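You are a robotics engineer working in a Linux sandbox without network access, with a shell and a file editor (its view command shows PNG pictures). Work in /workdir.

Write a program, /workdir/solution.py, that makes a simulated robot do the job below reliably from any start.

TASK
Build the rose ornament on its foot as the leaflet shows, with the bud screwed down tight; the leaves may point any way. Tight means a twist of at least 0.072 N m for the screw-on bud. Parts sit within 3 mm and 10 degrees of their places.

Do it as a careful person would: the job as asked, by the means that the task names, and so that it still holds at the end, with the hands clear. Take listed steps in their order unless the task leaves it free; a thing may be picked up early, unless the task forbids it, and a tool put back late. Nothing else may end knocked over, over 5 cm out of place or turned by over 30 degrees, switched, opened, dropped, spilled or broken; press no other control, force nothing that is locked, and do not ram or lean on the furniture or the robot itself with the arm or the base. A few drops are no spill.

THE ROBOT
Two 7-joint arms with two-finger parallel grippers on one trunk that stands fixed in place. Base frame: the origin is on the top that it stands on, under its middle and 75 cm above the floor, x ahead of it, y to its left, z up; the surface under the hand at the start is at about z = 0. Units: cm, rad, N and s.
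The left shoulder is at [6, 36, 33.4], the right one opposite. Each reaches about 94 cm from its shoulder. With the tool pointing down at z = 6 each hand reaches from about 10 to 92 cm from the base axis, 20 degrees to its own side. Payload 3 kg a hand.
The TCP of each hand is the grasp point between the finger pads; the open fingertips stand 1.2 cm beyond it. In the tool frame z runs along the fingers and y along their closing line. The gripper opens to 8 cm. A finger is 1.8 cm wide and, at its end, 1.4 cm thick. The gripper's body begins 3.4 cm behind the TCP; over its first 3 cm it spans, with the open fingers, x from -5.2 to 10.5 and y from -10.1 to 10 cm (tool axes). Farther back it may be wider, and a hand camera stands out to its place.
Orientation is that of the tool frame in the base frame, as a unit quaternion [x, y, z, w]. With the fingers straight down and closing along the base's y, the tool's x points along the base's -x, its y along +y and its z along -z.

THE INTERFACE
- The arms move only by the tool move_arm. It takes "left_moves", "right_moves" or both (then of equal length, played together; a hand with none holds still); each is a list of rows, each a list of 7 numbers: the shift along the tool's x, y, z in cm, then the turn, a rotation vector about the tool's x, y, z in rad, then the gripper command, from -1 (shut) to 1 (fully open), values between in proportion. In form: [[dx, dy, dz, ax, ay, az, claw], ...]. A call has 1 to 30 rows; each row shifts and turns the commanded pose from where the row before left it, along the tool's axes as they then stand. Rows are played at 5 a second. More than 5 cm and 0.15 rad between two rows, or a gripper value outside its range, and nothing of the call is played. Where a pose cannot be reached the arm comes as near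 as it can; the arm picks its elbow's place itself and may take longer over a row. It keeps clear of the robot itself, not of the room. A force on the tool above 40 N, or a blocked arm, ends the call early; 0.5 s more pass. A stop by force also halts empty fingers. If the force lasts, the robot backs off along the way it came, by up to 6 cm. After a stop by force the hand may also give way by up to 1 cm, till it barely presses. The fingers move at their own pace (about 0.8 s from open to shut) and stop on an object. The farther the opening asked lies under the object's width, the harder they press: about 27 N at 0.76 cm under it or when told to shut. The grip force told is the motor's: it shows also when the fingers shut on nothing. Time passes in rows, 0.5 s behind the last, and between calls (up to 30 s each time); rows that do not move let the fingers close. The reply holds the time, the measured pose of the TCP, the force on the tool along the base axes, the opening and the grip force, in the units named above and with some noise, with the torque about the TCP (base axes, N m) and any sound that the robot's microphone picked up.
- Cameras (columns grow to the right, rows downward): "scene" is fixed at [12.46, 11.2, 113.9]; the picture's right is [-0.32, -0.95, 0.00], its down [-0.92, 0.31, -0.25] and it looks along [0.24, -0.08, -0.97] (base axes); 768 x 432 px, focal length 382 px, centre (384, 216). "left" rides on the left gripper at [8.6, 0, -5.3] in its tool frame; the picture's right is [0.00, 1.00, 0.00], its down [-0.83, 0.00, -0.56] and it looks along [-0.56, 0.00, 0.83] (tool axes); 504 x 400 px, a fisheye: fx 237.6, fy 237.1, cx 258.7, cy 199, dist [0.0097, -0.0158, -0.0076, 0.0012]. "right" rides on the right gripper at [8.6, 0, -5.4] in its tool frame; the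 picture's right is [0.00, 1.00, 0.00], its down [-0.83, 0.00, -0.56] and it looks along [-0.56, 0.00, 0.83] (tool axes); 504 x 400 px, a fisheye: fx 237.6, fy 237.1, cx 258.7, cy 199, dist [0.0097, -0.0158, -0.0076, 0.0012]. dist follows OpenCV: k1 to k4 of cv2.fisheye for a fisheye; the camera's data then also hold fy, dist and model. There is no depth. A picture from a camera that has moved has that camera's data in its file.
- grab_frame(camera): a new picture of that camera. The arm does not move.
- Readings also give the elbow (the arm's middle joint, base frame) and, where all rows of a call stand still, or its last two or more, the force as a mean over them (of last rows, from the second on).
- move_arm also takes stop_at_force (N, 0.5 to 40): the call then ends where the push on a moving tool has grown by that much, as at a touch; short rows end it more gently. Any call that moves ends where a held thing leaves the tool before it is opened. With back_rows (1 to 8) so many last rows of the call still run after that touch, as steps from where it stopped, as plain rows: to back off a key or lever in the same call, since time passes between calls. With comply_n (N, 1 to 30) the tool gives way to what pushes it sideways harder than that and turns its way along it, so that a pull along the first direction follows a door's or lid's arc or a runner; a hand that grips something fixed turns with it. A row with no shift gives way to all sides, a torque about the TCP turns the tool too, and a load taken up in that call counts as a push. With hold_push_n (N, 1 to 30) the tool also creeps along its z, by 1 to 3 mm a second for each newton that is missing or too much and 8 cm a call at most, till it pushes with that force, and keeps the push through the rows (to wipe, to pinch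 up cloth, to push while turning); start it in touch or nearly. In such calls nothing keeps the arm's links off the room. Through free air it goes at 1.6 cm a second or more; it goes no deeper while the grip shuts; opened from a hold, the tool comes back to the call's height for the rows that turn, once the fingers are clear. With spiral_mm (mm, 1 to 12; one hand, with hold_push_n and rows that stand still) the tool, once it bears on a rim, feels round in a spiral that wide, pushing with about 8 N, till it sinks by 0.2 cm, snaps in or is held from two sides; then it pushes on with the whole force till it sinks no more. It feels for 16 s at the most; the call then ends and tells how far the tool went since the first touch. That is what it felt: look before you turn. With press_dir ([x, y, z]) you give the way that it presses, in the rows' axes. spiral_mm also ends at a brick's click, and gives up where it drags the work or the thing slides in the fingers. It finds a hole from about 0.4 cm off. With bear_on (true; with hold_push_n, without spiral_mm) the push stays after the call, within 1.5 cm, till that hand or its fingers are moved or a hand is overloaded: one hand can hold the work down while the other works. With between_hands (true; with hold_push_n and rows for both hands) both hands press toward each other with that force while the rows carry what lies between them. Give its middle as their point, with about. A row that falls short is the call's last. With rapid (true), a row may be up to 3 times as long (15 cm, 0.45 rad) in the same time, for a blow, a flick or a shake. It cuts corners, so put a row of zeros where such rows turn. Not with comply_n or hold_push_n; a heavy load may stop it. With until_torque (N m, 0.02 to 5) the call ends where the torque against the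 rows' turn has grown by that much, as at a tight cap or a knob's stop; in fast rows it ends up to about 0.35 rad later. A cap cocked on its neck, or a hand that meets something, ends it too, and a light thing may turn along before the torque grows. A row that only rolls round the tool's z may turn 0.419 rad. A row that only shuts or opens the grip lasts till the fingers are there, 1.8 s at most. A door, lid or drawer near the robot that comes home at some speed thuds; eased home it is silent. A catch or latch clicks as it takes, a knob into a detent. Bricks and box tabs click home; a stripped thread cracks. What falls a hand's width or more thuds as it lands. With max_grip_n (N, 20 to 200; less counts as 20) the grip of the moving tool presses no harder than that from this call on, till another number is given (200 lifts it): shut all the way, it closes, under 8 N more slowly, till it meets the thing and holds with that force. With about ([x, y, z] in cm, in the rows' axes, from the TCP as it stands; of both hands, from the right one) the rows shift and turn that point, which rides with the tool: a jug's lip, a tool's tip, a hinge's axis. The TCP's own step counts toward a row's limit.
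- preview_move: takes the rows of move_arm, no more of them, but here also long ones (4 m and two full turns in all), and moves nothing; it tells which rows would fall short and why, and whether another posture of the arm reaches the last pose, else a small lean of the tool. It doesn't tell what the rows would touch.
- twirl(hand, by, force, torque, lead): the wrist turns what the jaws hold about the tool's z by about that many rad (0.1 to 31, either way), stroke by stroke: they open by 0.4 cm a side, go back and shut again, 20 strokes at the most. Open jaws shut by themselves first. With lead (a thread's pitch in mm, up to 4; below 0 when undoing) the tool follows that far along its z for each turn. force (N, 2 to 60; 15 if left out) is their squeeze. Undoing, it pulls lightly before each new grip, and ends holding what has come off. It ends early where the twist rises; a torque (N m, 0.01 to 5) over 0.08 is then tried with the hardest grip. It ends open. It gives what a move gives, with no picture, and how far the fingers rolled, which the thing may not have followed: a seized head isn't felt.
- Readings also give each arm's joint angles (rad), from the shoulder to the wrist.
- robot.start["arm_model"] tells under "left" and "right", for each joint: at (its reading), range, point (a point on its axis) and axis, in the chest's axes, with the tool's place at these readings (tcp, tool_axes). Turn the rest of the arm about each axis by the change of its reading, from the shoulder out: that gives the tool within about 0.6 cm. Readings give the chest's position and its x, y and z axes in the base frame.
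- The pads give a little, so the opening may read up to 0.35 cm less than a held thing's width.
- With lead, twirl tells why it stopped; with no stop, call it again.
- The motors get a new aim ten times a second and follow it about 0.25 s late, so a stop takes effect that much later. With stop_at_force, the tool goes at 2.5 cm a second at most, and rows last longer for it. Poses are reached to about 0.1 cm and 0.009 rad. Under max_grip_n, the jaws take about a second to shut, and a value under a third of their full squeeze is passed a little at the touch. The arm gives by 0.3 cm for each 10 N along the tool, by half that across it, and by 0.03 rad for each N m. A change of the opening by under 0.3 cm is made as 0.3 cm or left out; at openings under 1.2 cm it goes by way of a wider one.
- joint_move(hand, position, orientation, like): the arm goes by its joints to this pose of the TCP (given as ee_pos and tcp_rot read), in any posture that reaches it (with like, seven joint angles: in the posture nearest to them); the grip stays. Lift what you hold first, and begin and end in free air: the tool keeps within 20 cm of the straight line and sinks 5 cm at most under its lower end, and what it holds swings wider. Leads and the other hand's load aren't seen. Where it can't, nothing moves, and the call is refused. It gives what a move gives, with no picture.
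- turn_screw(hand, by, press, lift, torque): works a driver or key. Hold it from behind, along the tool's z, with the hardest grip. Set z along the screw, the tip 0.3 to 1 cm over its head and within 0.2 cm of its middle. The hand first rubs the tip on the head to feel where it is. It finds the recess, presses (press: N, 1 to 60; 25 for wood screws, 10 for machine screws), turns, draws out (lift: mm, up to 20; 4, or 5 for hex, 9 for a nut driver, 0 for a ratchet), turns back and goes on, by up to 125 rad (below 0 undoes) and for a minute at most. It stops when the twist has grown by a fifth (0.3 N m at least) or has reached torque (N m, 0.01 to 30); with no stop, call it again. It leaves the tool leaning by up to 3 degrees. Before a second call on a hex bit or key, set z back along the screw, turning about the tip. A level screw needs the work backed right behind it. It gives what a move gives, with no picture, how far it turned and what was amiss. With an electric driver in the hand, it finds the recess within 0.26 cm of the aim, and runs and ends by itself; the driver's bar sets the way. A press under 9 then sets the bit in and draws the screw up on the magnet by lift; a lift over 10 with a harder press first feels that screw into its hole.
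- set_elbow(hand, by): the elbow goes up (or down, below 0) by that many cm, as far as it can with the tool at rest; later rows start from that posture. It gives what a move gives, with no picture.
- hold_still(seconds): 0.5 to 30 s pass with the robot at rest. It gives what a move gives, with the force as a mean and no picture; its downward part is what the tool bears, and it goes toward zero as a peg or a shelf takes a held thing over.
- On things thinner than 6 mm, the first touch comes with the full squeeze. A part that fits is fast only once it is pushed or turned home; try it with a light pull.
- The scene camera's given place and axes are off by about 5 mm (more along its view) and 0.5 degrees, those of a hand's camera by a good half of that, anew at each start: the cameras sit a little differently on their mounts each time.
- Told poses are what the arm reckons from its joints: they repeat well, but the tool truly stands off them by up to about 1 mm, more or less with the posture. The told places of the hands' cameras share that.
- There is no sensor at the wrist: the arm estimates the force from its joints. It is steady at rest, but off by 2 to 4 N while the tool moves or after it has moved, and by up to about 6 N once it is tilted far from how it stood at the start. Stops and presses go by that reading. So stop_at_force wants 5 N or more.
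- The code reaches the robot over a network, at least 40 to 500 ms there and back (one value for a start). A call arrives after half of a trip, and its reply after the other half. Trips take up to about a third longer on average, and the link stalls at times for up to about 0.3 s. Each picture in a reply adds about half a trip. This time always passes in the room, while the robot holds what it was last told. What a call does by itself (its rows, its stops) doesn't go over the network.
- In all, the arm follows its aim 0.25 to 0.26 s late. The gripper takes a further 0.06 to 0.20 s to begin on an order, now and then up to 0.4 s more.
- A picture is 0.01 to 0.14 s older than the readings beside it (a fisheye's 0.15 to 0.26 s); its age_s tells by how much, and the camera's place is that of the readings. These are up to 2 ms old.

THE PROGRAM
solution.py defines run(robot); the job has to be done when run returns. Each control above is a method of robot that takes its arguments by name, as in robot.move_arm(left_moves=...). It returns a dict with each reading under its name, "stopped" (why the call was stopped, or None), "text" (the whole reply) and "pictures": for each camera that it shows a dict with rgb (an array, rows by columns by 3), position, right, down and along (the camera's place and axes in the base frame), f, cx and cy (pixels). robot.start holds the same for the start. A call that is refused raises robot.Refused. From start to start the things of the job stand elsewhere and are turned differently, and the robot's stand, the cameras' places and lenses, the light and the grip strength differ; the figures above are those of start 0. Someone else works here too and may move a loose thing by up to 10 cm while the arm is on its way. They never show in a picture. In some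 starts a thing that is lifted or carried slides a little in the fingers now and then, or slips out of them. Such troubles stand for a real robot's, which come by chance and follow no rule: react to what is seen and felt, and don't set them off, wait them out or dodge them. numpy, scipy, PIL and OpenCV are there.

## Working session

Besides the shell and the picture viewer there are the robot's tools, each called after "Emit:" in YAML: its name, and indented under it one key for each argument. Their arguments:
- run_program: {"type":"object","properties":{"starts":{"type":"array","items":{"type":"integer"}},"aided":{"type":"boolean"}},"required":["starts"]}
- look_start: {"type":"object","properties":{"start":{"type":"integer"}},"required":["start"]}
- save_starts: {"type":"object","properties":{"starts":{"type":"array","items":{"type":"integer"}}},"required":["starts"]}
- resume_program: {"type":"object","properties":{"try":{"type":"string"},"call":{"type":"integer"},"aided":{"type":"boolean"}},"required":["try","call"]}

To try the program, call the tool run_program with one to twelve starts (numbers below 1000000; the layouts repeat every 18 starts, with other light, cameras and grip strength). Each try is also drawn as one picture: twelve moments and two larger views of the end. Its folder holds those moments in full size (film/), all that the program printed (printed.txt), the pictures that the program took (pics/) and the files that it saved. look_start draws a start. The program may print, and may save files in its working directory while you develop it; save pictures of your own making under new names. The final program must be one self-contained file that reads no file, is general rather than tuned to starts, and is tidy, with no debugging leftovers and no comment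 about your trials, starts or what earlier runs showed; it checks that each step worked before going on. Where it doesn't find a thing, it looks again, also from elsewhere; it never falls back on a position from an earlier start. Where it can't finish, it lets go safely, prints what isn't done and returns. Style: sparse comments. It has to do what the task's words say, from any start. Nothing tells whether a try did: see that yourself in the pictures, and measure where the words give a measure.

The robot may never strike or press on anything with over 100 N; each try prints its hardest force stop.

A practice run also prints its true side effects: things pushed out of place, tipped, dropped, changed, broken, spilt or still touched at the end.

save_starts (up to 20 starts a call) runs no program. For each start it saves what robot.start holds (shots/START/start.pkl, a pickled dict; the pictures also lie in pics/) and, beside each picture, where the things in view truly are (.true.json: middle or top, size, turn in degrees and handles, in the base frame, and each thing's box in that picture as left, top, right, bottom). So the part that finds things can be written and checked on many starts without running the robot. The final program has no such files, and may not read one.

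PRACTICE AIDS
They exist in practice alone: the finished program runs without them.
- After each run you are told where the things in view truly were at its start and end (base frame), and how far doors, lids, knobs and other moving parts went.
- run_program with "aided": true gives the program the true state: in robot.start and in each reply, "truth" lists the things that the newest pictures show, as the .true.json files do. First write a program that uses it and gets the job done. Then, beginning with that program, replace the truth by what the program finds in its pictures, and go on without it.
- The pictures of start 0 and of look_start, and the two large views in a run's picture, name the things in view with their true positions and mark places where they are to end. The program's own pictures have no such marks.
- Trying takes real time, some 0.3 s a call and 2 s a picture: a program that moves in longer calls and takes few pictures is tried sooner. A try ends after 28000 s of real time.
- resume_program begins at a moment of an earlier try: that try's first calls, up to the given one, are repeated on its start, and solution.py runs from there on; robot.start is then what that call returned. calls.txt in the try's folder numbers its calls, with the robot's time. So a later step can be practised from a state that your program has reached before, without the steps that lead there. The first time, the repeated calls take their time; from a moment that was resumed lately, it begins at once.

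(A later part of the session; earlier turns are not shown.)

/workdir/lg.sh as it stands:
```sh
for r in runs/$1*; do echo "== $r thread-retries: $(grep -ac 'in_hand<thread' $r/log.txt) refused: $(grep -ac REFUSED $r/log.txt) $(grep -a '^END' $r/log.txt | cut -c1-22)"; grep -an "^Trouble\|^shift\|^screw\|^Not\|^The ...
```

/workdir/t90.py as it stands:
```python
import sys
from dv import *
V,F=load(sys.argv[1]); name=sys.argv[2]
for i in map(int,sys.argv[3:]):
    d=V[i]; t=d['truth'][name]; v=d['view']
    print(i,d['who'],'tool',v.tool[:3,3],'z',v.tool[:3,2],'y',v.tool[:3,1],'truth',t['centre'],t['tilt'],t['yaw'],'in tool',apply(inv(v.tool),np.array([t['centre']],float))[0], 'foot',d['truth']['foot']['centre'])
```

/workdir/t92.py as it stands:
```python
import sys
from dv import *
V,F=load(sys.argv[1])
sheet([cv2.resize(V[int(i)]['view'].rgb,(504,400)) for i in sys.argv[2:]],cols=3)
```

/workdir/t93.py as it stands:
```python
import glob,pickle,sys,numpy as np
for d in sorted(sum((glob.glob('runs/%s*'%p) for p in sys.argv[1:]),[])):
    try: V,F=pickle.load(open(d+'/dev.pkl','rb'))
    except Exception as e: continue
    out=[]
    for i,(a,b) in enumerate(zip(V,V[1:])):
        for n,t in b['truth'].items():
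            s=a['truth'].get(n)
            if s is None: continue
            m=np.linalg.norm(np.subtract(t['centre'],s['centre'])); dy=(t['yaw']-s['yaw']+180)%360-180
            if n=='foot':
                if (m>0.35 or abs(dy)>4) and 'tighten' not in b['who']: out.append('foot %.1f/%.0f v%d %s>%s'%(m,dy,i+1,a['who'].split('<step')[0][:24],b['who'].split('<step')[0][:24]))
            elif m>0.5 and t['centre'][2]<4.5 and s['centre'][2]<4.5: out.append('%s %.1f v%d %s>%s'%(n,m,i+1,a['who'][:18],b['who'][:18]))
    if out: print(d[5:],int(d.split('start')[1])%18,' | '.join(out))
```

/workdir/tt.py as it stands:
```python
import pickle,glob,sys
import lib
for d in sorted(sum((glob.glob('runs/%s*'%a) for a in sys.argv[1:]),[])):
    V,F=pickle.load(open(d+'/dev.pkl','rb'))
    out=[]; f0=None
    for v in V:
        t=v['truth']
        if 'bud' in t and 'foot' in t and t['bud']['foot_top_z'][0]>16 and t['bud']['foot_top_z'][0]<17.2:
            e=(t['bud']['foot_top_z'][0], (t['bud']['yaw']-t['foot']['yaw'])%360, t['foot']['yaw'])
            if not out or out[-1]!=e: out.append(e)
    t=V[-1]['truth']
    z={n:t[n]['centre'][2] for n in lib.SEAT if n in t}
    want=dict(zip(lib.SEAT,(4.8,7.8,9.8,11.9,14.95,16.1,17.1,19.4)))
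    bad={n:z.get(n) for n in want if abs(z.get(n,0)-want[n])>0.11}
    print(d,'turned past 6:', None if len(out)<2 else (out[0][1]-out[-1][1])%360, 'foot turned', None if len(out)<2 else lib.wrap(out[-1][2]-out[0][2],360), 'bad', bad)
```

Emit:
run_program:
  starts: [199,211,213,208,215,201,200,202,203,204,205,206]
  aided: true

```text
start 199: the program ran to its end; ended at 1675 s after 779 calls; force stops 0; side effects: none; picture: runs/053_start199/film.png
truly, at the start (base frame, cm): ornament foot middle [23.7, -1.8, 8.7], turned -3.0 degrees; long stem sleeve middle [19.1, 26.2, 2.9], turned -174.0 degrees; leaf collar middle [21.0, -31.9, 1.9], turned -81.0 degrees; short stem sleeve middle [18.9, -43.3, 2.2], turned -10.0 degrees; sepal star middle [21.1, 13.6, 1.7], turned -59.0 degrees; large petal cup middle [30.9, 34.0, 3.2], turned -125.0 degrees; medium petal cup middle [35.5, -36.1, 3.1], turned 170.0 degrees; small petal cup middle [33.4, 12.5, 2.9], turned 130.0 degrees; screw-on bud middle [27.3, -16.6, 2.5], turned -75.0 degrees; bird house ornament middle [50.9, -60.7, 13.8], turned -144.0 degrees; glue nozzle middle [48.0, -34.5, 16.9], turned to 120.0 degrees (shut 0.0, open 120.0); glue bottle collar middle [48.0, -34.5, 15.0], turned -128.0 degrees; oval sign middle [50.0, -59.5, 9.1], turned -144.0 degrees; thirty second key middle [20.7, -55.9, 9.9], slid to -0.0 (shut 0.0, open 0.2); narrow two-petal cone middle [57.2, -6.8, 0.7], its own corners [[54.7, -7.4, 1.5], [54.6, -7.5, 0.9], [57.1, -9.5, 1.1], [58.5, -5.5, 0.4]], 100% lying open; sixty second key middle [20.7, -58.9, 9.9], slid to -0.0 (shut 0.0, open 0.2)
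truly, at the end (base frame, cm): ornament foot middle [20.5, -6.6, 8.7], turned -14.0 degrees; long stem sleeve middle [20.6, -6.6, 4.8], turned -133.0 degrees; leaf collar middle [20.5, -6.6, 7.8], turned -98.0 degrees; large petal cup middle [20.6, -6.8, 15.0], turned -160.0 degrees; medium petal cup middle [20.6, -6.5, 16.1], turned 128.0 degrees; small petal cup middle [20.6, -6.6, 17.1], turned -89.0 degrees; screw-on bud middle [20.5, -6.6, 19.4], turned -54.0 degrees
truly, parts that move: glue nozzle turns from 0 (shut) to 120 (open) degrees: 120 at the start, 120 to 120 on the way, 120 at the end; thirty second key slides from 0 (shut) to 2 (open) mm: -0 at the start, -0 to -0 on the way, -0 at the end; sixty second key slides from 0 (shut) to 2 (open) mm: -0 at the start, -0 to -0 on the way, -0 at the end

start 211: the program ran to its end; ended at 1288 s after 582 calls; force stops 0; side effects: none; picture: runs/053_start211/film.png
truly, at the start (base frame, cm): ornament foot middle [29.5, 2.2, 8.7], turned -112.0 degrees; long stem sleeve middle [34.1, 29.1, 2.9], turned -64.0 degrees; leaf collar middle [20.9, -26.7, 1.9], turned 0.0 degrees; short stem sleeve middle [22.6, -42.9, 2.2], turned -35.0 degrees; sepal star middle [22.7, 19.4, 1.7], turned -84.0 degrees; large petal cup middle [32.7, 39.1, 3.2], turned 72.0 degrees; medium petal cup middle [25.2, -14.4, 3.1], turned -79.0 degrees; small petal cup middle [35.7, 18.9, 2.9], turned -68.0 degrees; screw-on bud middle [44.3, -15.1, 1.6], turned -169.0 degrees; glue nozzle middle [48.0, -34.5, 16.9], turned to 120.0 degrees (shut 0.0, open 120.0); glue bottle collar middle [48.0, -34.5, 15.0], turned -128.0 degrees; glue bottle middle [48.0, -34.5, 7.8], turned -128.0 degrees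; leaflet middle [66.8, 18.0, 13.3], turned -90.0 degrees; paper bud middle [52.0, -16.9, 0.4], its own corners [[50.4, -15.8, 0.5], [50.2, -17.2, 0.5], [53.5, -17.5, 0.2], [53.6, -17.1, 0.2]], 100% lying open; flattened three-petal cone middle [50.9, 18.6, 1.2], its own corners [[50.1, 20.7, 0.1], [47.4, 15.8, 0.0], [56.0, 14.2, 0.5], [50.5, 20.8, 0.3]], 62% lying open; parts board middle [26.0, -29.3, 0.5], turned -90.0 degrees
truly, at the end (base frame, cm): ornament foot middle [29.7, 1.7, 8.7], turned -129.0 degrees; long stem sleeve middle [29.6, 1.7, 4.8], turned -91.0 degrees; leaf collar middle [29.7, 1.7, 7.8], turned -41.0 degrees; short stem sleeve middle [29.6, 1.7, 9.8], turned -30.0 degrees; sepal star middle [29.8, 2.0, 11.9], turned 158.0 degrees; large petal cup middle [29.6, 1.5, 15.0], turned 157.0 degrees; medium petal cup middle [29.5, 1.7, 16.1], turned -131.0 degrees; small petal cup middle [29.7, 1.7, 17.1], turned -131.0 degrees; screw-on bud middle [29.7, 1.7, 19.4], turned 163.0 degrees
truly, parts that move: glue nozzle turns from 0 (shut) to 120 (open) degrees: 120 at the start, 120 to 120 on the way, 120 at the end; thirty second key slides from 0 (shut) to 2 (open) mm: -0 at the start, -0 to -0 on the way, -0 at the end; sixty second key slides from 0 (shut) to 2 (open) mm: -0 at the start, -0 to -0 on the way, -0 at the end

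start 213: the program ran to its end; ended at 1614 s after 645 calls; force stops 0; side effects: none; picture: runs/053_start213/film.png
truly, at the start (base frame, cm): ornament foot middle [28.4, -4.8, 8.7], turned -104.0 degrees; long stem sleeve middle [37.1, 24.0, 2.9], turned 139.0 degrees; leaf collar middle [19.6, -22.8, 1.9], turned -86.0 degrees; short stem sleeve middle [23.8, -40.6, 2.2], turned 17.0 degrees; large petal cup middle [25.1, 38.0, 3.2], turned -133.0 degrees; medium petal cup middle [30.5, -29.9, 3.1], turned -16.0 degrees; small petal cup middle [34.9, 16.0, 2.9], turned 62.0 degrees; screw-on bud middle [37.7, -37.9, 1.8], turned 67.0 degrees; glue nozzle middle [48.0, -34.5, 16.9], turned to 120.0 degrees (shut 0.0, open 120.0); glue bottle collar middle [48.0, -34.5, 15.0], turned -128.0 degrees; bird house ornament middle [50.9, -60.7, 13.8], turned -144.0 degrees; leaflet middle [66.8, 18.0, 13.3], turned -90.0 degrees; oval sign middle [50.0, -59.5, 9.1], turned -144.0 degrees; glue bottle middle [48.0, -34.5, 7.8], turned -128.0 degrees; narrow two-petal cone middle [57.2, -6.8, 0.7], its own corners [[54.7, -7.4, 1.5], [54.6, -7.5, 0.9], [57.1, -9.5, 1.1], [58.5, -5.5, 0.4]], 100% lying open; wide two-petal cone middle [49.6, -3.6, 1.1], its own corners [[46.6, -2.8, 2.3], [48.6, -6.3, 0.1], [49.7, -7.0, 1.5], [51.4, -2.1, 0.4]], 47% lying open
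truly, at the end (base frame, cm): ornament foot middle [28.7, -4.3, 8.7], turned -116.0 degrees; long stem sleeve middle [28.7, -4.3, 4.8], turned 112.0 degrees; leaf collar middle [28.7, -4.3, 7.8], turned -145.0 degrees; short stem sleeve middle [28.7, -4.3, 9.8], turned 1.0 degrees; large petal cup middle [28.8, -4.1, 15.0], turned -46.0 degrees; screw-on bud middle [28.7, -4.3, 19.4], turned 2.0 degrees
truly, parts that move: glue nozzle turns from 0 (shut) to 120 (open) degrees: 120 at the start, 120 to 120 on the way, 120 at the end; thirty second key slides from 0 (shut) to 2 (open) mm: -0 at the start, -0 to -0 on the way, -0 at the end; sixty second key slides from 0 (shut) to 2 (open) mm: -0 at the start, -0 to -0 on the way, -0 at the end

start 208: the program ran to its end; ended at 1593 s after 665 calls; force stops 0; side effects: none; picture: runs/053_start208/film.png
truly, at the start (base frame, cm): ornament foot middle [25.5, -4.0, 8.7], turned 10.0 degrees; long stem sleeve middle [37.0, 37.3, 2.9], turned -107.0 degrees; leaf collar middle [19.9, -14.6, 1.9], turned 7.0 degrees; short stem sleeve middle [32.9, -14.1, 2.2], turned 95.0 degrees; sepal star middle [19.0, 22.8, 1.7], turned 160.0 degrees; large petal cup middle [25.2, 37.3, 3.2], turned -84.0 degrees; medium petal cup middle [34.0, -31.9, 3.1], turned -142.0 degrees; small petal cup middle [31.3, 12.3, 2.4], turned 72.0 degrees; screw-on bud middle [23.9, -42.4, 2.5], turned 13.0 degrees; glue nozzle middle [48.0, -34.5, 16.9], turned to 120.0 degrees (shut 0.0, open 120.0); glue bottle collar middle [48.0, -34.5, 15.0], turned -128.0 degrees; bird house ornament middle [50.9, -60.7, 13.8], turned -144.0 degrees; oval sign middle [50.0, -59.5, 9.1], turned -144.0 degrees; orange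 middle [67.4, -59.1, 16.4], turned -90.0 degrees; glue bottle middle [48.0, -34.5, 7.8], turned -128.0 degrees; orange middle [64.6, -52.6, 10.6], turned -41.0 degrees
truly, at the end (base frame, cm): ornament foot middle [25.9, -3.5, 8.7], turned -3.0 degrees; long stem sleeve middle [25.8, -3.5, 4.8], turned -145.0 degrees; leaf collar middle [25.8, -3.5, 7.8], turned 57.0 degrees; short stem sleeve middle [25.9, -3.6, 9.8], turned 26.0 degrees; sepal star middle [25.6, -3.2, 11.9], turned -149.0 degrees; large petal cup middle [25.9, -3.3, 15.0], turned -5.0 degrees; medium petal cup middle [25.8, -3.4, 16.1], turned -149.0 degrees; small petal cup middle [25.8, -3.5, 17.1], turned -5.0 degrees; screw-on bud middle [25.9, -3.5, 19.4], turned 13.0 degrees
truly, parts that move: glue nozzle turns from 0 (shut) to 120 (open) degrees: 120 at the start, 120 to 120 on the way, 120 at the end; thirty second key slides from 0 (shut) to 2 (open) mm: -0 at the start, -0 to -0 on the way, -0 at the end; sixty second key slides from 0 (shut) to 2 (open) mm: -0 at the start, -0 to -0 on the way, -0 at the end

start 215: the program ran to its end; ended at 1200 s after 454 calls; force stops 0; side effects: none; picture: runs/053_start215/film.png
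truly, at the start (base frame, cm): ornament foot middle [30.0, -2.6, 8.7], turned -144.0 degrees; long stem sleeve middle [18.7, 39.2, 2.9], turned 140.0 degrees; leaf collar middle [22.2, -22.3, 1.9], turned -95.0 degrees; short stem sleeve middle [32.4, -11.5, 1.1], turned 4.0 degrees; sepal star middle [18.1, 15.1, 1.7], turned -26.0 degrees; large petal cup middle [38.8, 37.5, 2.7], turned -88.0 degrees; medium petal cup middle [34.1, -36.5, 3.1], turned -65.0 degrees; small petal cup middle [30.2, 16.8, 2.9], turned 174.0 degrees; screw-on bud middle [23.9, -37.3, 2.5], turned 179.0 degrees; glue nozzle middle [48.0, -34.5, 16.9], turned to 120.0 degrees (shut 0.0, open 120.0); glue bottle collar middle [48.0, -34.5, 15.0], turned -128.0 degrees; bird house ornament middle [50.9, -60.7, 13.8], turned -144.0 degrees; oval sign middle [50.0, -59.5, 9.1], turned -144.0 degrees; orange middle [64.7, -52.6, 10.6], turned -41.0 degrees; orange middle [67.4, -59.1, 16.4], turned -90.0 degrees; glue bottle middle [48.0, -34.5, 7.8], turned -128.0 degrees
truly, at the end (base frame, cm): ornament foot middle [30.0, -2.8, 8.7], turned -154.0 degrees; long stem sleeve middle [30.0, -2.9, 4.8], turned 56.0 degrees; leaf collar middle [30.0, -2.8, 7.8], turned -133.0 degrees; short stem sleeve middle [30.0, -2.8, 9.8], turned 158.0 degrees; sepal star middle [29.8, -2.5, 11.9], turned -155.0 degrees; large petal cup middle [29.9, -3.0, 15.0], turned 132.0 degrees; medium petal cup middle [29.9, -2.7, 16.1], turned -156.0 degrees; small petal cup middle [30.1, -2.9, 17.1], turned -157.0 degrees; screw-on bud middle [30.0, -2.8, 19.4], turned -154.0 degrees
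truly, parts that move: glue nozzle turns from 0 (shut) to 120 (open) degrees: 120 at the start, 120 to 120 on the way, 120 at the end; thirty second key slides from 0 (shut) to 2 (open) mm: -0 at the start, -0 to -0 on the way, -0 at the end; sixty second key slides from 0 (shut) to 2 (open) mm: -0 at the start, -0 to -0 on the way, -0 at the end

start 201: the program ran to its end; ended at 1630 s after 850 calls; force stops 0; side effects: none; picture: runs/053_start201/film.png
truly, at the start (base frame, cm): ornament foot middle [21.9, 1.0, 8.7], turned -95.0 degrees; long stem sleeve middle [35.6, 28.8, 2.9], turned 136.0 degrees; leaf collar middle [36.4, -11.0, 1.4], turned 20.0 degrees; short stem sleeve middle [27.4, -29.4, 2.2], turned -84.0 degrees; sepal star middle [22.5, 18.9, 1.7], turned -80.0 degrees; large petal cup middle [25.5, 39.5, 3.2], turned 7.0 degrees; medium petal cup middle [38.6, -29.1, 2.6], turned 86.0 degrees; small petal cup middle [31.9, 17.8, 2.9], turned 67.0 degrees; screw-on bud middle [19.0, -27.6, 2.5], turned -14.0 degrees; glue nozzle middle [48.0, -34.5, 16.9], turned to 120.0 degrees (shut 0.0, open 120.0); glue bottle collar middle [48.0, -34.5, 15.0], turned -128.0 degrees; leaflet middle [66.8, 18.0, 13.3], turned -90.0 degrees; orange middle [67.4, -59.1, 16.4], turned -90.0 degrees; orange middle [64.7, -52.6, 10.6], turned -41.0 degrees; glue bottle middle [48.0, -34.5, 7.8], turned -128.0 degrees; bird house ornament middle [50.9, -60.7, 13.8], turned -144.0 degrees
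truly, at the end (base frame, cm): ornament foot middle [23.1, 0.6, 8.7], turned -120.0 degrees; long stem sleeve middle [23.2, 0.6, 4.8], turned 108.0 degrees; leaf collar middle [23.1, 0.6, 7.8], turned 87.0 degrees; short stem sleeve middle [23.1, 0.7, 9.8], turned 87.0 degrees; sepal star middle [23.2, 1.0, 11.9], turned 167.0 degrees; large petal cup middle [22.9, 0.6, 15.0], turned 94.0 degrees; medium petal cup middle [23.2, 0.5, 16.1], turned 20.0 degrees; small petal cup middle [23.1, 0.6, 17.1], turned 92.0 degrees; screw-on bud middle [23.1, 0.6, 19.4], turned -89.0 degrees
truly, parts that move: glue nozzle turns from 0 (shut) to 120 (open) degrees: 120 at the start, 120 to 120 on the way, 120 at the end; thirty second key slides from 0 (shut) to 2 (open) mm: -0 at the start, -0 to -0 on the way, -0 at the end; sixty second key slides from 0 (shut) to 2 (open) mm: -0 at the start, -0 to -0 on the way, -0 at the end

start 200: the program ran to its end; ended at 1973 s after 773 calls; force stops 0; side effects: none; picture: runs/053_start200/film.png
truly, at the start (base frame, cm): ornament foot middle [21.6, 0.0, 8.7], turned -44.0 degrees; long stem sleeve middle [23.8, 32.7, 2.9], turned 138.0 degrees; leaf collar middle [25.6, -20.4, 1.9], turned 2.0 degrees; short stem sleeve middle [25.1, -29.6, 2.2], turned -90.0 degrees; sepal star middle [19.8, 15.6, 1.7], turned 131.0 degrees; large petal cup middle [35.2, 37.0, 3.2], turned -22.0 degrees; medium petal cup middle [35.4, -37.4, 3.1], turned -163.0 degrees; small petal cup middle [38.3, 20.7, 2.4], turned -105.0 degrees; screw-on bud middle [27.2, -12.5, 2.0], turned 42.0 degrees; glue nozzle middle [48.0, -34.5, 16.9], turned to 120.0 degrees (shut 0.0, open 120.0); glue bottle collar middle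 [48.0, -34.5, 15.0], turned -128.0 degrees; bird house ornament middle [50.9, -60.7, 13.8], turned -144.0 degrees; leaflet middle [66.8, 18.0, 13.3], turned -90.0 degrees; oval sign middle [50.0, -59.5, 9.1], turned -144.0 degrees; orange middle [64.7, -52.6, 10.6], turned -41.0 degrees; glue bottle middle [48.0, -34.5, 7.8], turned -128.0 degrees
truly, at the end (base frame, cm): ornament foot middle [21.8, 0.3, 8.7], turned -56.0 degrees; long stem sleeve middle [21.8, 0.3, 4.8], turned 162.0 degrees; leaf collar middle [21.8, 0.3, 7.8], turned 20.0 degrees; large petal cup middle [21.7, 0.5, 15.0], turned 14.0 degrees; medium petal cup middle [21.8, 0.2, 16.1], turned 15.0 degrees; small petal cup middle [21.7, 0.2, 17.1], turned 87.0 degrees; screw-on bud middle [21.8, 0.3, 19.4], turned 39.0 degrees
truly, parts that move: glue nozzle turns from 0 (shut) to 120 (open) degrees: 120 at the start, 120 to 120 on the way, 120 at the end; thirty second key slides from 0 (shut) to 2 (open) mm: -0 at the start, -0 to -0 on the way, -0 at the end; sixty second key slides from 0 (shut) to 2 (open) mm: -0 at the start, -0 to -0 on the way, -0 at the end

start 202: the program ran to its end; ended at 1295 s after 594 calls; force stops 0; side effects: none; picture: runs/053_start202/film.png
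truly, at the start (base frame, cm): ornament foot middle [29.3, 1.2, 8.7], turned -164.0 degrees; long stem sleeve middle [24.0, 40.9, 2.9], turned 23.0 degrees; leaf collar middle [21.9, -16.0, 1.9], turned 110.0 degrees; short stem sleeve middle [39.1, -23.8, 1.1], turned 81.0 degrees; sepal star middle [22.4, 19.2, 1.7], turned -85.0 degrees; large petal cup middle [34.8, 38.4, 3.2], turned -154.0 degrees; medium petal cup middle [31.2, -31.8, 3.1], turned -162.0 degrees; small petal cup middle [35.5, 19.4, 2.9], turned 116.0 degrees; screw-on bud middle [34.1, -14.3, 2.5], turned 114.0 degrees; glue nozzle middle [48.0, -34.5, 16.9], turned to 120.0 degrees (shut 0.0, open 120.0); glue bottle collar middle [48.0, -34.5, 15.0], turned -128.0 degrees; leaflet middle [66.8, 18.0, 13.3], turned -90.0 degrees; glue bottle middle [48.0, -34.5, 7.8], turned -128.0 degrees; narrow two-petal cone middle [57.2, -6.8, 0.7], its own corners [[54.7, -7.4, 1.5], [54.6, -7.5, 0.9], [57.1, -9.5, 1.1], [58.5, -5.5, 0.4]], 100% lying open; wide two-petal cone middle [49.6, -3.6, 1.1], its own corners [[46.6, -2.8, 2.3], [48.6, -6.3, 0.1], [49.7, -7.0, 1.5], [51.4, -2.1, 0.4]], 47% lying open; flattened three-petal cone middle [50.9, 18.6, 1.2], its own corners [[50.1, 20.8, 0.1], [47.4, 15.8, 0.0], [56.0, 14.2, 0.5], [50.5, 20.8, 0.3]], 62% lying open
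truly, at the end (base frame, cm): ornament foot middle [29.5, 1.4, 8.7], turned -172.0 degrees; leaf collar middle [29.5, 1.4, 7.8], turned -171.0 degrees; large petal cup middle [29.5, 1.6, 15.0], turned -29.0 degrees; medium petal cup middle [29.6, 1.5, 16.1], turned 114.0 degrees; small petal cup middle [29.4, 1.4, 17.1], turned 42.0 degrees; screw-on bud middle [29.5, 1.4, 19.4], turned 23.0 degrees
truly, parts that move: glue nozzle turns from 0 (shut) to 120 (open) degrees: 120 at the start, 120 to 120 on the way, 120 at the end; thirty second key slides from 0 (shut) to 2 (open) mm: -0 at the start, -0 to -0 on the way, -0 at the end; sixty second key slides from 0 (shut) to 2 (open) mm: -0 at the start, -0 to -0 on the way, -0 at the end

start 203: the program ran to its end; ended at 1020 s after 466 calls; force stops 0; side effects: none; picture: runs/053_start203/film.png
truly, at the start (base frame, cm): ornament foot middle [25.4, -0.6, 8.7], turned 10.0 degrees; long stem sleeve middle [18.1, 38.9, 2.9], turned -67.0 degrees; leaf collar middle [18.0, -22.2, 1.9], turned 7.0 degrees; short stem sleeve middle [21.4, -33.1, 2.2], turned 31.0 degrees; sepal star middle [35.5, 22.8, 1.7], turned 108.0 degrees; large petal cup middle [32.9, 37.7, 3.2], turned -71.0 degrees; medium petal cup middle [34.9, -33.2, 3.1], turned -147.0 degrees; small petal cup middle [35.1, 11.8, 2.4], turned 101.0 degrees; screw-on bud middle [32.3, -10.4, 1.6], turned 126.0 degrees; glue nozzle middle [48.0, -34.5, 16.9], turned to 120.0 degrees (shut 0.0, open 120.0); glue bottle collar middle [48.0, -34.5, 15.0], turned -128.0 degrees; glue bottle middle [48.0, -34.5, 7.8], turned -128.0 degrees; narrow three-petal cone middle [42.9, 1.4, 2.7], its own corners [[40.3,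 4.3, 0.2], [41.7, -2.4, 0.2], [45.4, -1.4, 0.2], [46.0, 4.1, 0.1]], 67% lying open; wide two-petal cone middle [49.6, -3.6, 1.1], its own corners [[46.6, -2.8, 2.3], [48.6, -6.3, 0.1], [49.7, -7.0, 1.5], [51.4, -2.1, 0.4]], 47% lying open; wide three-petal cone middle [43.2, 9.6, 1.8], its own corners [[39.7, 13.0, 1.6], [40.5, 5.7, 0.9], [42.3, 5.7, 3.0], [45.8, 10.2, 0.3]], 49% lying open; narrow two-petal cone middle [57.2, -6.9, 0.7], its own corners [[54.7, -7.4, 1.5], [54.6, -7.5, 0.9], [57.1, -9.5, 1.1], [58.5, -5.5, 0.4]], 100% lying open
truly, at the end (base frame, cm): ornament foot middle [25.0, -1.8, 8.7], turned -15.0 degrees; long stem sleeve middle [25.1, -1.7, 4.8], turned -180.0 degrees; leaf collar middle [25.0, -1.8, 7.8], turned 21.0 degrees; short stem sleeve middle [25.0, -1.7, 9.8], turned -69.0 degrees; sepal star middle [24.9, -1.4, 11.9], turned -161.0 degrees; large petal cup middle [25.2, -1.7, 15.0], turned -88.0 degrees; medium petal cup middle [24.9, -1.6, 16.1], turned -160.0 degrees; small petal cup middle [24.9, -1.8, 17.1], turned 56.0 degrees; screw-on bud middle [25.0, -1.8, 19.4], turned -63.0 degrees
truly, parts that move: glue nozzle turns from 0 (shut) to 120 (open) degrees: 120 at the start, 120 to 120 on the way, 120 at the end; thirty second key slides from 0 (shut) to 2 (open) mm: -0 at the start, -0 to -0 on the way, -0 at the end; sixty second key slides from 0 (shut) to 2 (open) mm: -0 at the start, -0 to -0 on the way, -0 at the end

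start 204: the program ran to its end; ended at 1206 s after 509 calls; force stops 0; side effects: none; picture: runs/053_start204/film.png
truly, at the start (base frame, cm): ornament foot middle [22.9, -4.5, 8.7], turned 70.0 degrees; long stem sleeve middle [23.5, 25.3, 2.9], turned 69.0 degrees; leaf collar middle [20.9, -27.9, 1.9], turned 111.0 degrees; short stem sleeve middle [36.0, -16.9, 2.2], turned -137.0 degrees; sepal star middle [18.8, 15.1, 1.7], turned -42.0 degrees; medium petal cup middle [38.7, -36.5, 2.6], turned -21.0 degrees; small petal cup middle [30.0, 13.4, 2.9], turned 70.0 degrees; screw-on bud middle [30.8, -25.7, 2.5], turned 106.0 degrees; bird house ornament middle [50.9, -60.7, 13.8], turned -144.0 degrees; oval sign middle [50.0, -59.5, 9.1], turned -144.0 degrees; glue nozzle middle [48.0, -34.5, 16.9], turned to 120.0 degrees (shut 0.0, open 120.0); glue bottle collar middle [48.0, -34.5, 15.0], turned -128.0 degrees; orange middle [67.4, -59.1, 16.4], turned -90.0 degrees; orange middle [64.6, -52.6, 10.6], turned -41.0 degrees; rose bouquet middle [42.7, -81.1, 14.5], turned -90.0 degrees; narrow three-petal cone middle [42.9, 1.4, 2.7], its own corners [[40.3, 4.3, 0.2], [41.7, -2.4, 0.2], [45.4, -1.4, 0.2], [46.0, 4.1, 0.1]], 67% lying open
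truly, at the end (base frame, cm): ornament foot middle [22.8, -4.6, 8.7], turned 56.0 degrees; long stem sleeve middle [22.8, -4.5, 4.8], turned 32.0 degrees; leaf collar middle [22.8, -4.5, 7.8], turned 80.0 degrees; large petal cup middle [22.9, -4.8, 15.0], turned -164.0 degrees; medium petal cup middle [22.9, -4.5, 16.1], turned 122.0 degrees; small petal cup middle [22.8, -4.7, 17.1], turned 125.0 degrees; screw-on bud middle [22.8, -4.6, 19.4], turned -82.0 degrees
truly, parts that move: glue nozzle turns from 0 (shut) to 120 (open) degrees: 120 at the start, 120 to 120 on the way, 120 at the end; thirty second key slides from 0 (shut) to 2 (open) mm: -0 at the start, -0 to -0 on the way, -0 at the end; sixty second key slides from 0 (shut) to 2 (open) mm: -0 at the start, -0 to -0 on the way, -0 at the end

start 205: the program ran to its end; ended at 1098 s after 491 calls; force stops 0; side effects: none; picture: runs/053_start205/film.png
truly, at the start (base frame, cm): ornament foot middle [29.2, -0.4, 8.7], turned -89.0 degrees; long stem sleeve middle [19.1, 36.6, 2.9], turned 30.0 degrees; leaf collar middle [21.9, -13.9, 1.9], turned -51.0 degrees; short stem sleeve middle [39.7, -28.2, 1.1], turned -85.0 degrees; sepal star middle [24.4, 15.3, 1.7], turned 7.0 degrees; large petal cup middle [35.0, 36.9, 3.2], turned -170.0 degrees; medium petal cup middle [24.1, -37.9, 3.1], turned -17.0 degrees; small petal cup middle [21.4, 28.3, 2.9], turned 150.0 degrees; screw-on bud middle [45.9, -11.5, 1.6], turned -167.0 degrees; glue nozzle middle [48.0, -34.5, 16.9], turned to 120.0 degrees (shut 0.0, open 120.0); glue bottle collar middle [48.0, -34.5, 15.0], turned -128.0 degrees; leaflet middle [66.8, 18.0, 13.3], turned -90.0 degrees; glue bottle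 middle [48.0, -34.5, 7.8], turned -128.0 degrees; flattened three-petal cone middle [50.9, 18.6, 1.2], its own corners [[50.1, 20.8, 0.1], [47.4, 15.8, 0.0], [56.0, 14.2, 0.5], [50.5, 20.8, 0.3]], 62% lying open; wide three-petal cone middle [43.2, 9.7, 1.8], its own corners [[39.7, 13.0, 1.6], [40.5, 5.7, 0.9], [42.3, 5.7, 3.0], [45.8, 10.3, 0.3]], 49% lying open; wide two-petal cone middle [49.6, -3.6, 1.1], its own corners [[46.6, -2.8, 2.3], [48.6, -6.3, 0.1], [49.7, -7.0, 1.5], [51.4, -2.1, 0.4]], 47% lying open
truly, at the end (base frame, cm): ornament foot middle [29.4, 0.2, 8.7], turned -98.0 degrees; long stem sleeve middle [29.5, 0.1, 4.8], turned -44.0 degrees; leaf collar middle [29.4, 0.2, 7.8], turned -149.0 degrees; short stem sleeve middle [29.4, 0.2, 9.8], turned -140.0 degrees; sepal star middle [29.7, -0.1, 11.9], turned 45.0 degrees; large petal cup middle [29.5, 0.0, 15.0], turned -171.0 degrees; medium petal cup middle [29.3, 0.2, 16.1], turned -100.0 degrees; small petal cup middle [29.5, 0.2, 17.1], turned -172.0 degrees; screw-on bud middle [29.4, 0.2, 19.4], turned 91.0 degrees
truly, parts that move: glue nozzle turns from 0 (shut) to 120 (open) degrees: 120 at the start, 120 to 120 on the way, 120 at the end; thirty second key slides from 0 (shut) to 2 (open) mm: -0 at the start, -0 to -0 on the way, -0 at the end; sixty second key slides from 0 (shut) to 2 (open) mm: -0 at the start, -0 to -0 on the way, -0 at the end

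start 206: the program ran to its end; ended at 1114 s after 486 calls; force stops 0; side effects: none; picture: runs/053_start206/film.png
truly, at the start (base frame, cm): ornament foot middle [30.4, -2.3, 8.7], turned 43.0 degrees; long stem sleeve middle [22.9, 38.0, 2.9], turned 131.0 degrees; leaf collar middle [26.2, -15.4, 1.9], turned 18.0 degrees; short stem sleeve middle [20.0, -25.7, 2.2], turned 38.0 degrees; sepal star middle [20.7, 20.7, 1.7], turned -99.0 degrees; large petal cup middle [34.4, 39.3, 3.2], turned -159.0 degrees; medium petal cup middle [34.8, -36.9, 3.1], turned -138.0 degrees; small petal cup middle [32.6, 14.9, 2.5], turned -2.0 degrees; screw-on bud middle [33.4, -25.1, 2.5], turned -64.0 degrees; glue nozzle middle [48.0, -34.5, 16.9], turned to 120.0 degrees (shut 0.0, open 120.0); glue bottle collar middle [48.0, -34.5, 15.0], turned -128.0 degrees; glue bottle middle [48.0, -34.5, 7.8], turned -128.0 degrees; bird house ornament middle [50.9, -60.7, 13.8], turned -144.0 degrees; leaflet middle [66.8, 18.0, 13.3], turned -90.0 degrees; orange middle [64.7, -52.6, 10.6], turned -41.0 degrees; oval sign middle [50.0, -59.5, 9.1], turned -144.0 degrees
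truly, at the end (base frame, cm): ornament foot middle [30.2, -2.5, 8.7], turned 33.0 degrees; long stem sleeve middle [30.1, -2.5, 4.8], turned -167.0 degrees; leaf collar middle [30.2, -2.5, 7.8], turned 77.0 degrees; large petal cup middle [30.2, -2.7, 15.0], turned 175.0 degrees; medium petal cup middle [30.3, -2.4, 16.1], turned 102.0 degrees; small petal cup middle [30.1, -2.5, 17.1], turned 30.0 degrees; screw-on bud middle [30.2, -2.5, 19.4], turned -161.0 degrees
truly, parts that move: glue nozzle turns from 0 (shut) to 120 (open) degrees: 120 at the start, 120 to 120 on the way, 120 at the end; thirty second key slides from 0 (shut) to 2 (open) mm: -0 at the start, -0 to -0 on the way, -0 at the end; sixty second key slides from 0 (shut) to 2 (open) mm: -0 at the start, -0 to -0 on the way, -0 at the end
```

```bash
cd /workdir; ./lg.sh 053 | grep -v "^[0-9]*:screw\|The rose is built"; python3 tt.py 053; python3 t93.py 053 | cut -c1-260
```

```text
== runs/053_start199 thread-retries: 0 refused: 0 END t=1674 cpu 553 {'f
38:Trouble: the foot is not where it was seen
88:shift ['bud']  t=0 call 98 cpu 39
266:shift ['short sleeve']  t=0 call 254 cpu 85
293:Trouble: the short sleeve is not where it was seen
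344:shift ['short sleeve']  t=0 call 325 cpu 164
370:shift ['short sleeve']  t=0 call 344 cpu 264
398:shift ['short sleeve']  t=0 call 365 cpu 359
== runs/053_start200 thread-retries: 0 refused: 0 END t=1973 cpu 255 {'f
7:shift ['bud']  t=0 call 54 cpu 25
14:Trouble: the left hand did not get there: stopped in row 4 (left hand): the held thing left the tool; the commanded pose is now the measu
22:shift ['bud']  t=0 call 120 cpu 62
38:  call 183 move_arm play<jaws<let_go<put_on [21.57 -0.1  14.31] w3.79  ['heard: thud']
92:Trouble: the large cup has been moved
126:Trouble: the large cup has been moved
154:Trouble: the large cup has been moved
== runs/053_start201 thread-retries: 0 refused: 0 END t=1630 cpu 232 {'f
145:shift ['leaf collar']  t=0 call 496 cpu 146
244:Trouble: the right arm was stopped: stopped (right hand): the held thing left the tool; the commanded pose is now the measured one
== runs/053_start202 thread-retries: 0 refused: 0 END t=1294 cpu 210 {'f
7:shift ['bud']  t=0 call 53 cpu 24
174:shift ['bud']  t=0 call 420 cpu 128
== runs/053_start203 thread-retries: 0 refused: 0 END t=1020 cpu 119 {'f
8:shift ['bud']  t=0 call 51 cpu 25
== runs/053_start204 thread-retries: 0 refused: 0 END t=1206 cpu 137 {'f
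85:Trouble: the fingers can't get round the medium cup
== runs/053_start205 thread-retries: 0 refused: 0 END t=1098 cpu 117 {'f
41:Trouble: the short sleeve is not where it was seen
== runs/053_start206 thread-retries: 0 refused: 0 END t=1114 cpu 127 {'f
== runs/053_start208 thread-retries: 0 refused: 0 END t=1593 cpu 299 {'f
171:shift ['bud']  t=0 call 403 cpu 116
177:Trouble: the bud does not sit in the hand as it should
221:shift ['bud']  t=0 call 486 cpu 210
== runs/053_start211 thread-retries: 0 refused: 0 END t=1288 cpu 198 {'f
41:Trouble: the short sleeve is not where it was seen
177:shift ['bud']  t=0 call 400 cpu 110
== runs/053_start213 thread-retries: 0 refused: 0 END t=1614 cpu 309 {'f
44:Trouble: the left hand did not get there: it fell short
57:shift ['short sleeve']  t=0 call 191 cpu 58
194:shift ['bud']  t=0 call 490 cpu 241
== runs/053_start215 thread-retries: 0 refused: 0 END t=1200 cpu 106 {'f
runs/053_start199 turned past 6: 44.0 foot turned -11.0 bad {}
runs/053_start200 turned past 6: 46.0 foot turned -12.0 bad {}
runs/053_start201 turned past 6: 38.0 foot turned -8.0 bad {}
runs/053_start202 turned past 6: 58.0 foot turned -8.0 bad {}
runs/053_start203 turned past 6: 30.0 foot turned -25.0 bad {}
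runs/053_start204 turned past 6: 48.0 foot turned -14.0 bad {}
runs/053_start205 turned past 6: 37.0 foot turned -9.0 bad {}
runs/053_start206 turned past 6: 45.0 foot turned -9.0 bad {}
runs/053_start208 turned past 6: 36.0 foot turned -12.0 bad {}
runs/053_start211 turned past 6: 42.0 foot turned -17.0 bad {}
runs/053_start213 turned past 6: 38.0 foot turned -9.0 bad {}
runs/053_start215 turned past 6: 50.0 foot turned -10.0 bad {}
053_start199 1 foot 6.1/0 v8 survey<locate<run>glance<measure_foot<surv | short sleeve 2.9 v53 glance<inspect<add>glance<inspect<add | short sleeve 3.4 v65 glance<inspect<add>glance<inspect<add | short sleeve 4.1 v67 glance<inspect<add>glance<inspect<add
053_start200 2 bud 7.4 v14 grip<take<shift>survey<locate<run
053_start201 3 foot 0.8/0 v42 in_hand<thread<put_on>in_hand<thread<put_on | leaf collar 4.1 v124 glance<inspect<add>glance<inspect<add
053_start204 6 bud 1.2 v20 grip<take<add>in_hand<take<add
053_start206 8 bud 1.5 v31 grip<take<add>in_hand<take<add
053_start215 17 bud 1.4 v20 grip<take<add>in_hand<take<add
```

```bash
cd /workdir && awk '/^screw/{p=1} p' runs/053_start203/log.txt | grep -v "on_stem<\|measure_foot" | cut -c1-170; echo; sed -n 78,160p runs/053_start200/log.txt | grep -v "find_foot\|measure_foot" | cut -c1-170
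```

```text
screw []  t=0 call 380 cpu 85
   fit#78 fit_ornament<foot_shift foot v[66] 0.67 moved 0.05/0.0 err [-0.09  0.05  0.  ] tilt 0/0 dyaw -1
  call 387 twirl screw<step<run<run [25.42 -0.63 21.67] F[-0.8, 0.3, 2.3] M[0.08, -0.25, -0.01] w4.76  ['fingers rolled: 13.998']
  call 388 twirl screw<step<run<run [25.39 -0.66 21.5 ] F[-0.6, 1.1, 0.4] M[0.07, -0.11, 0.03] w4.78  ['fingers rolled: 13.998']
  call 389 twirl screw<step<run<run [25.47 -0.75 21.38] F[-1.2, 0.7, 1.1] M[-0.13, -0.27, -0.06] w4.76  ['fingers rolled: 8.5']
  YAW 7.4 true foot 9.0 cup 9.0 rel 51.0 scores [0.68 0.68 0.67 0.67 0.67 0.56 0.51 0.51 0.48 0.47 0.47 0.46] cpu 2.8
  call 395 move_arm play<jaws<tighten<screw [25.33 -0.55 21.37] F[2.1, 0.7, 2.2] M[-0.01, -0.09, -0.08] w2.99  []
  YAW 7.2 true foot 9.0 cup 8.0 rel 37.0 scores [0.66 0.65 0.65 0.65 0.65 0.57 0.5  0.49 0.48 0.48 0.47 0.45] cpu 2.9
  call 401 move_arm play<jaws<tighten<screw [25.2  -0.6  21.11] F[2.3, 0.9, 2.5] M[-0.05, -0.23, -0.03] w3.04  []
  YAW 7.0 true foot 8.0 cup 8.0 rel 24.0 scores [0.64 0.64 0.63 0.63 0.61 0.54 0.47 0.47 0.46 0.46 0.44 0.43] cpu 2.9
  call 407 move_arm play<jaws<tighten<screw [25.24 -0.52 21.06] F[1.0, 0.2, 1.0] M[-0.02, -0.17, -0.11] w2.99  []
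  YAW 5.8 true foot 8.0 cup 7.0 rel 11.0 scores [0.67 0.66 0.66 0.65 0.64 0.52 0.51 0.48 0.48 0.47 0.47 0.45] cpu 2.7
  call 413 move_arm play<jaws<tighten<screw [25.18 -0.46 21.11] F[1.6, -0.2, 3.5] M[0.15, -0.09, -0.12] w3.04  []
  YAW 4.7 true foot 7.0 cup 6.0 rel 358.0 scores [0.69 0.68 0.68 0.67 0.63 0.54 0.52 0.5  0.5  0.5  0.49 0.47] cpu 2.5
  call 419 move_arm play<jaws<tighten<screw [25.23 -0.44 21.07] F[1.8, 1.6, 2.9] M[-0.31, -0.22, 0.12] w2.98  []
  YAW 3.2 true foot 6.0 cup 4.0 rel 345.0 scores [0.66 0.65 0.65 0.63 0.55 0.53 0.52 0.5  0.49 0.49 0.48 0.47] cpu 2.5
  call 425 move_arm play<jaws<tighten<screw [25.3  -0.49 21.05] F[1.9, -0.3, 1.3] M[0.01, 0.02, -0.08] w3.04  []
  YAW 0.6 true foot 3.0 cup 2.0 rel 335.0 scores [0.66 0.66 0.65 0.63 0.59 0.54 0.53 0.52 0.51 0.51 0.51 0.48] cpu 2.6
  call 431 move_arm play<jaws<tighten<screw [25.25 -0.45 21.  ] F[1.2, -0.2, 2.4] M[-0.01, -0.3, -0.05] w2.98  []
  YAW 16.9 true foot -2.0 cup -3.0 rel 326.0 scores [0.53 0.52 0.52 0.5  0.5  0.49 0.49 0.48 0.47 0.47 0.47 0.45] cpu 2.6
  call 438 move_arm play<jaws<tighten<screw [25.27 -0.6  21.44] F[-3.4, 0.6, 1.3] M[0.05, -0.21, -0.19] w3.01  []
  YAW 17.0 true foot -10.0 cup -12.0 rel 321.0 scores [0.51 0.51 0.51 0.5  0.5  0.5  0.5  0.49 0.48 0.47 0.46 0.42] cpu 2.6
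  call 445 move_arm play<jaws<tighten<screw [25.29 -0.61 21.34] F[-2.4, 0.6, 1.1] M[0.1, -0.17, -0.13] w2.96  []
  YAW -9.9 true foot -15.0 cup -16.0 rel 312.0 scores [0.53 0.5  0.5  0.5  0.5  0.5  0.5  0.5  0.49 0.49 0.48 0.43] cpu 2.7
on_stem ['bud']  t=0 call 461 cpu 118
   fit#86 fit_ornament<foot_shift foot v[80] 0.72 moved 0.07/0.0 err [-0.1 -0.   0. ] tilt 0/0 dyaw -2
The rose is built and its bud is tight.
END t=1020 cpu 119 {'foot': ([25.0, -1.8, 8.7], -15.0, 0, 0.0), 'long sleeve': ([25.1, -1.7, 4.8], -180.0, 0, 2.8), 'leaf collar': ([25.0, -1.8, 7.8], 21.0, 0, 6.8), 'sho

take sepal star: right kind (1, 0) sweep 0.0/0.00 lift [ 8.96 -0.81 10.1 ] q [1.11 0.3  0.   2.16 0.   0.69 1.02]
   fit#41 confirm<grip sepal star v[50] 0.91 moved 0.07/0.1 err [ 0.02  0.12 -0.01] tilt 0/0 dyaw 0
  call 273 move_arm play<jaws<grip<take [22.06 15.68  2.35] F[-0.9, 1.7, 0.9] M[-0.23, 0.04, 0.0] w4.61  []
   fit#42 fit_ornament<foot_shift foot v[52] 0.85 moved 0.06/0.0 err [0.05 0.12 0.  ] tilt 0/0 dyaw 0
thread ['right', 'sepal star']  t=672 call 281 cpu 123
on_stem ['sepal star']  t=682 call 285 cpu 123
   fit#43 fit_ornament<foot_shift foot v[53] 0.83 moved 0.10/0.0 err [-0.03  0.17  0.  ] tilt 0/0 dyaw -0
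   fit#44 on_stem<locate sepal star v[53] 0.90 moved 0.01/0.1 err [-0.03  0.05 -0.01] tilt 0/0 dyaw 0
add ['large cup']  t=0 call 288 cpu 124
   fit#45 best_rest<inspect large cup v[54, 55] 0.85 moved 0.31/23.6 err [-0.03  0.06  0.15] tilt 0/0 dyaw -0
   fit#46 best_rest<inspect large cup v[54, 55] 0.85 moved 0.25/0.6 err [-0.03  0.07 -0.02] tilt 0/0 dyaw -1
   fit#47 best_rest<inspect large cup v[54, 55] 0.85 moved 0.31/24.4 err [-0.03  0.06  0.15] tilt 0/0 dyaw -0
take large cup: right kind (1, -18) sweep 0.0/0.00 lift [ 0.    0.   20.54] q [ 1.26  0.35 -0.03  1.95 -0.25  0.24 -0.74]
   fit#48 confirm<grip large cup v[56] 0.36 moved 0.17/0.2 err [-0.07  0.23  0.  ] tilt 0/0 dyaw -0
Trouble: the large cup has been moved
recover []  t=0 call 305 cpu 126
survey []  t=736 call 307 cpu 126
add ['large cup']  t=0 call 345 cpu 142
   fit#74 best_rest<inspect large cup v[66, 67] 0.85 moved 0.38/23.0 err [0.   0.07 0.17] tilt 0/0 dyaw -0
   fit#75 best_rest<inspect large cup v[66, 67] 0.85 moved 0.32/1.2 err [-0.01  0.08 -0.02] tilt 0/0 dyaw -1
   fit#76 best_rest<inspect large cup v[66, 67] 0.85 moved 0.38/25.0 err [-0.    0.07  0.17] tilt 0/0 dyaw -0
take large cup: right kind (1, -18) sweep 0.0/0.00 lift [ 0.    0.   20.54] q [ 1.26  0.35 -0.03  1.95 -0.26  0.24 -0.74]
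   fit#77 confirm<grip large cup v[68] 0.37 moved 0.15/0.3 err [-0.07  0.22  0.  ] tilt 0/0 dyaw -0
Trouble: the large cup has been moved
recover []  t=0 call 362 cpu 145
survey []  t=865 call 364 cpu 145
add ['large cup']  t=0 call 402 cpu 159
   fit#97 best_rest<inspect large cup v[77, 78] 0.83 moved 0.20/23.1 err [-0.02 -0.05  0.08] tilt 0/0 dyaw -0
   fit#98 best_rest<inspect large cup v[77, 78] 0.88 moved 0.19/0.8 err [-0.03 -0.04 -0.02] tilt 0/0 dyaw 0
   fit#99 best_rest<inspect large cup v[77, 78] 0.83 moved 0.20/24.9 err [-0.02 -0.05  0.08] tilt 0/0 dyaw -0
take large cup: right kind (1, -18) sweep 0.0/0.00 lift [ 0.    0.   20.54] q [ 1.26  0.35 -0.03  1.95 -0.23  0.23 -0.78]
   fit#100 confirm<grip large cup v[79] 0.34 moved 0.27/0.6 err [-0.06  0.23  0.  ] tilt 0/0 dyaw -1
Trouble: the large cup has been moved
recover []  t=0 call 420 cpu 161
survey []  t=999 call 422 cpu 161
```

```bash
cd /workdir && export OMP_NUM_THREADS=1; python3 t90.py 053_start203 bud 66 67 68 69 70 71 72 73 74 75 76 77 | cut -c1-260; grep -n "" runs/053_start203/calls.txt | sed -n 425,448p | cut -c1-250;  python3 t92.py 053_start203 67 73 74 75 76 80
```

```text
66 screw<step<run tool [25.33 -0.56 28.04] z [-0. -0. -1.] y [ 0.98 -0.17  0.  ] truth [25.4, -0.6, 20.1] 0 -8.0 in tool [-0.    0.07  7.94] foot [25.4, -0.6, 8.7]
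67 tighten<screw<step tool [25.29 -0.54 21.33] z [-0. -0. -1.] y [ 0.99 -0.16  0.  ] truth [25.5, -0.7, 19.4] 0 60.0 in tool [-0.12  0.23  1.93] foot [25.5, -0.7, 8.7]
68 tighten<screw<step tool [25.18 -0.58 21.07] z [ 0.01  0.   -1.  ] y [ 0.99 -0.16  0.01] truth [25.5, -0.7, 19.4] 0 46.0 in tool [-0.07  0.33  1.67] foot [25.5, -0.7, 8.7]
69 tighten<screw<step tool [25.2  -0.51 21.04] z [ 0.  0. -1.] y [ 0.99 -0.16  0.  ] truth [25.5, -0.7, 19.4] 0 32.0 in tool [-0.14  0.33  1.64] foot [25.5, -0.7, 8.7]
70 tighten<screw<step tool [25.16 -0.45 21.07] z [ 0.  0. -1.] y [ 0.99 -0.17  0.  ] truth [25.4, -0.8, 19.4] 0 19.0 in tool [-0.31  0.29  1.67] foot [25.4, -0.8, 8.7]
71 tighten<screw<step tool [25.2  -0.42 21.02] z [ 0.  0. -1.] y [ 0.99 -0.16  0.  ] truth [25.4, -0.8, 19.4] 0 5.0 in tool [-0.35  0.25  1.62] foot [25.4, -0.8, 8.7]
72 tighten<screw<step tool [25.23 -0.45 21.  ] z [ 0. -0. -1.] y [ 0.99 -0.16  0.  ] truth [25.4, -0.9, 19.4] 0 -9.0 in tool [-0.42  0.24  1.6 ] foot [25.4, -0.9, 8.7]
73 tighten<screw<step tool [25.2  -0.44 20.98] z [ 0.  0. -1.] y [ 0.99 -0.17  0.  ] truth [25.3, -1.1, 19.4] 0 -22.0 in tool [-0.64  0.2   1.58] foot [25.3, -1.1, 8.7]
74 tighten<screw<step tool [25.35 -0.53 21.44] z [ 0.  0. -1.] y [ 0.99 -0.16 -0.  ] truth [25.0, -1.4, 19.4] 0 -36.0 in tool [-0.92 -0.2   2.04] foot [25.0, -1.4, 8.7]
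75 tighten<screw<step tool [25.32 -0.61 21.36] z [ 0.  0. -1.] y [ 0.99 -0.16  0.  ] truth [25.1, -1.7, 19.4] 0 -49.0 in tool [-1.11 -0.05  1.96] foot [25.1, -1.7, 8.7]
76 tighten<screw<step tool [25.17 -0.46 20.92] z [ 0.    0.01 -1.  ] y [ 0.98 -0.17 -0.  ] truth [25.0, -1.8, 19.4] 0 -63.0 in tool [-1.36  0.07  1.51] foot [25.0, -1.8, 8.7]
77 glance<measure_foot<screw tool [26.26  6.59 28.37] z [-0.03 -0.19 -0.98] y [ 0.99 -0.17  0.  ] truth [25.0, -1.8, 19.4] 0 -63.0 in tool [-6.65  0.16 10.4 ] foot [25.0, -1.8, 8.7]
425:425 943.9 s move_arm
426:426 947.3 s move_arm
427:427 949.1 s move_arm
428:428 950.5 s move_arm
429:429 951.6 s hold_still
430:430 951.7 s grab_frame
431:431 955.8 s move_arm
432:432 959.1 s move_arm
433:433 960.6 s move_arm
434:434 962.0 s move_arm
435:435 962.8 s move_arm
436:436 963.9 s hold_still
437:437 964.0 s grab_frame
438:438 968.3 s move_arm
439:439 971.7 s move_arm
440:440 973.3 s move_arm
441:441 974.7 s move_arm
442:442 975.5 s move_arm
443:443 976.6 s hold_still
444:444 976.6 s grab_frame
445:445 981.0 s move_arm
446:446 984.4 s move_arm
447:447 985.8 s move_arm
448:448 987.2 s move_arm
```

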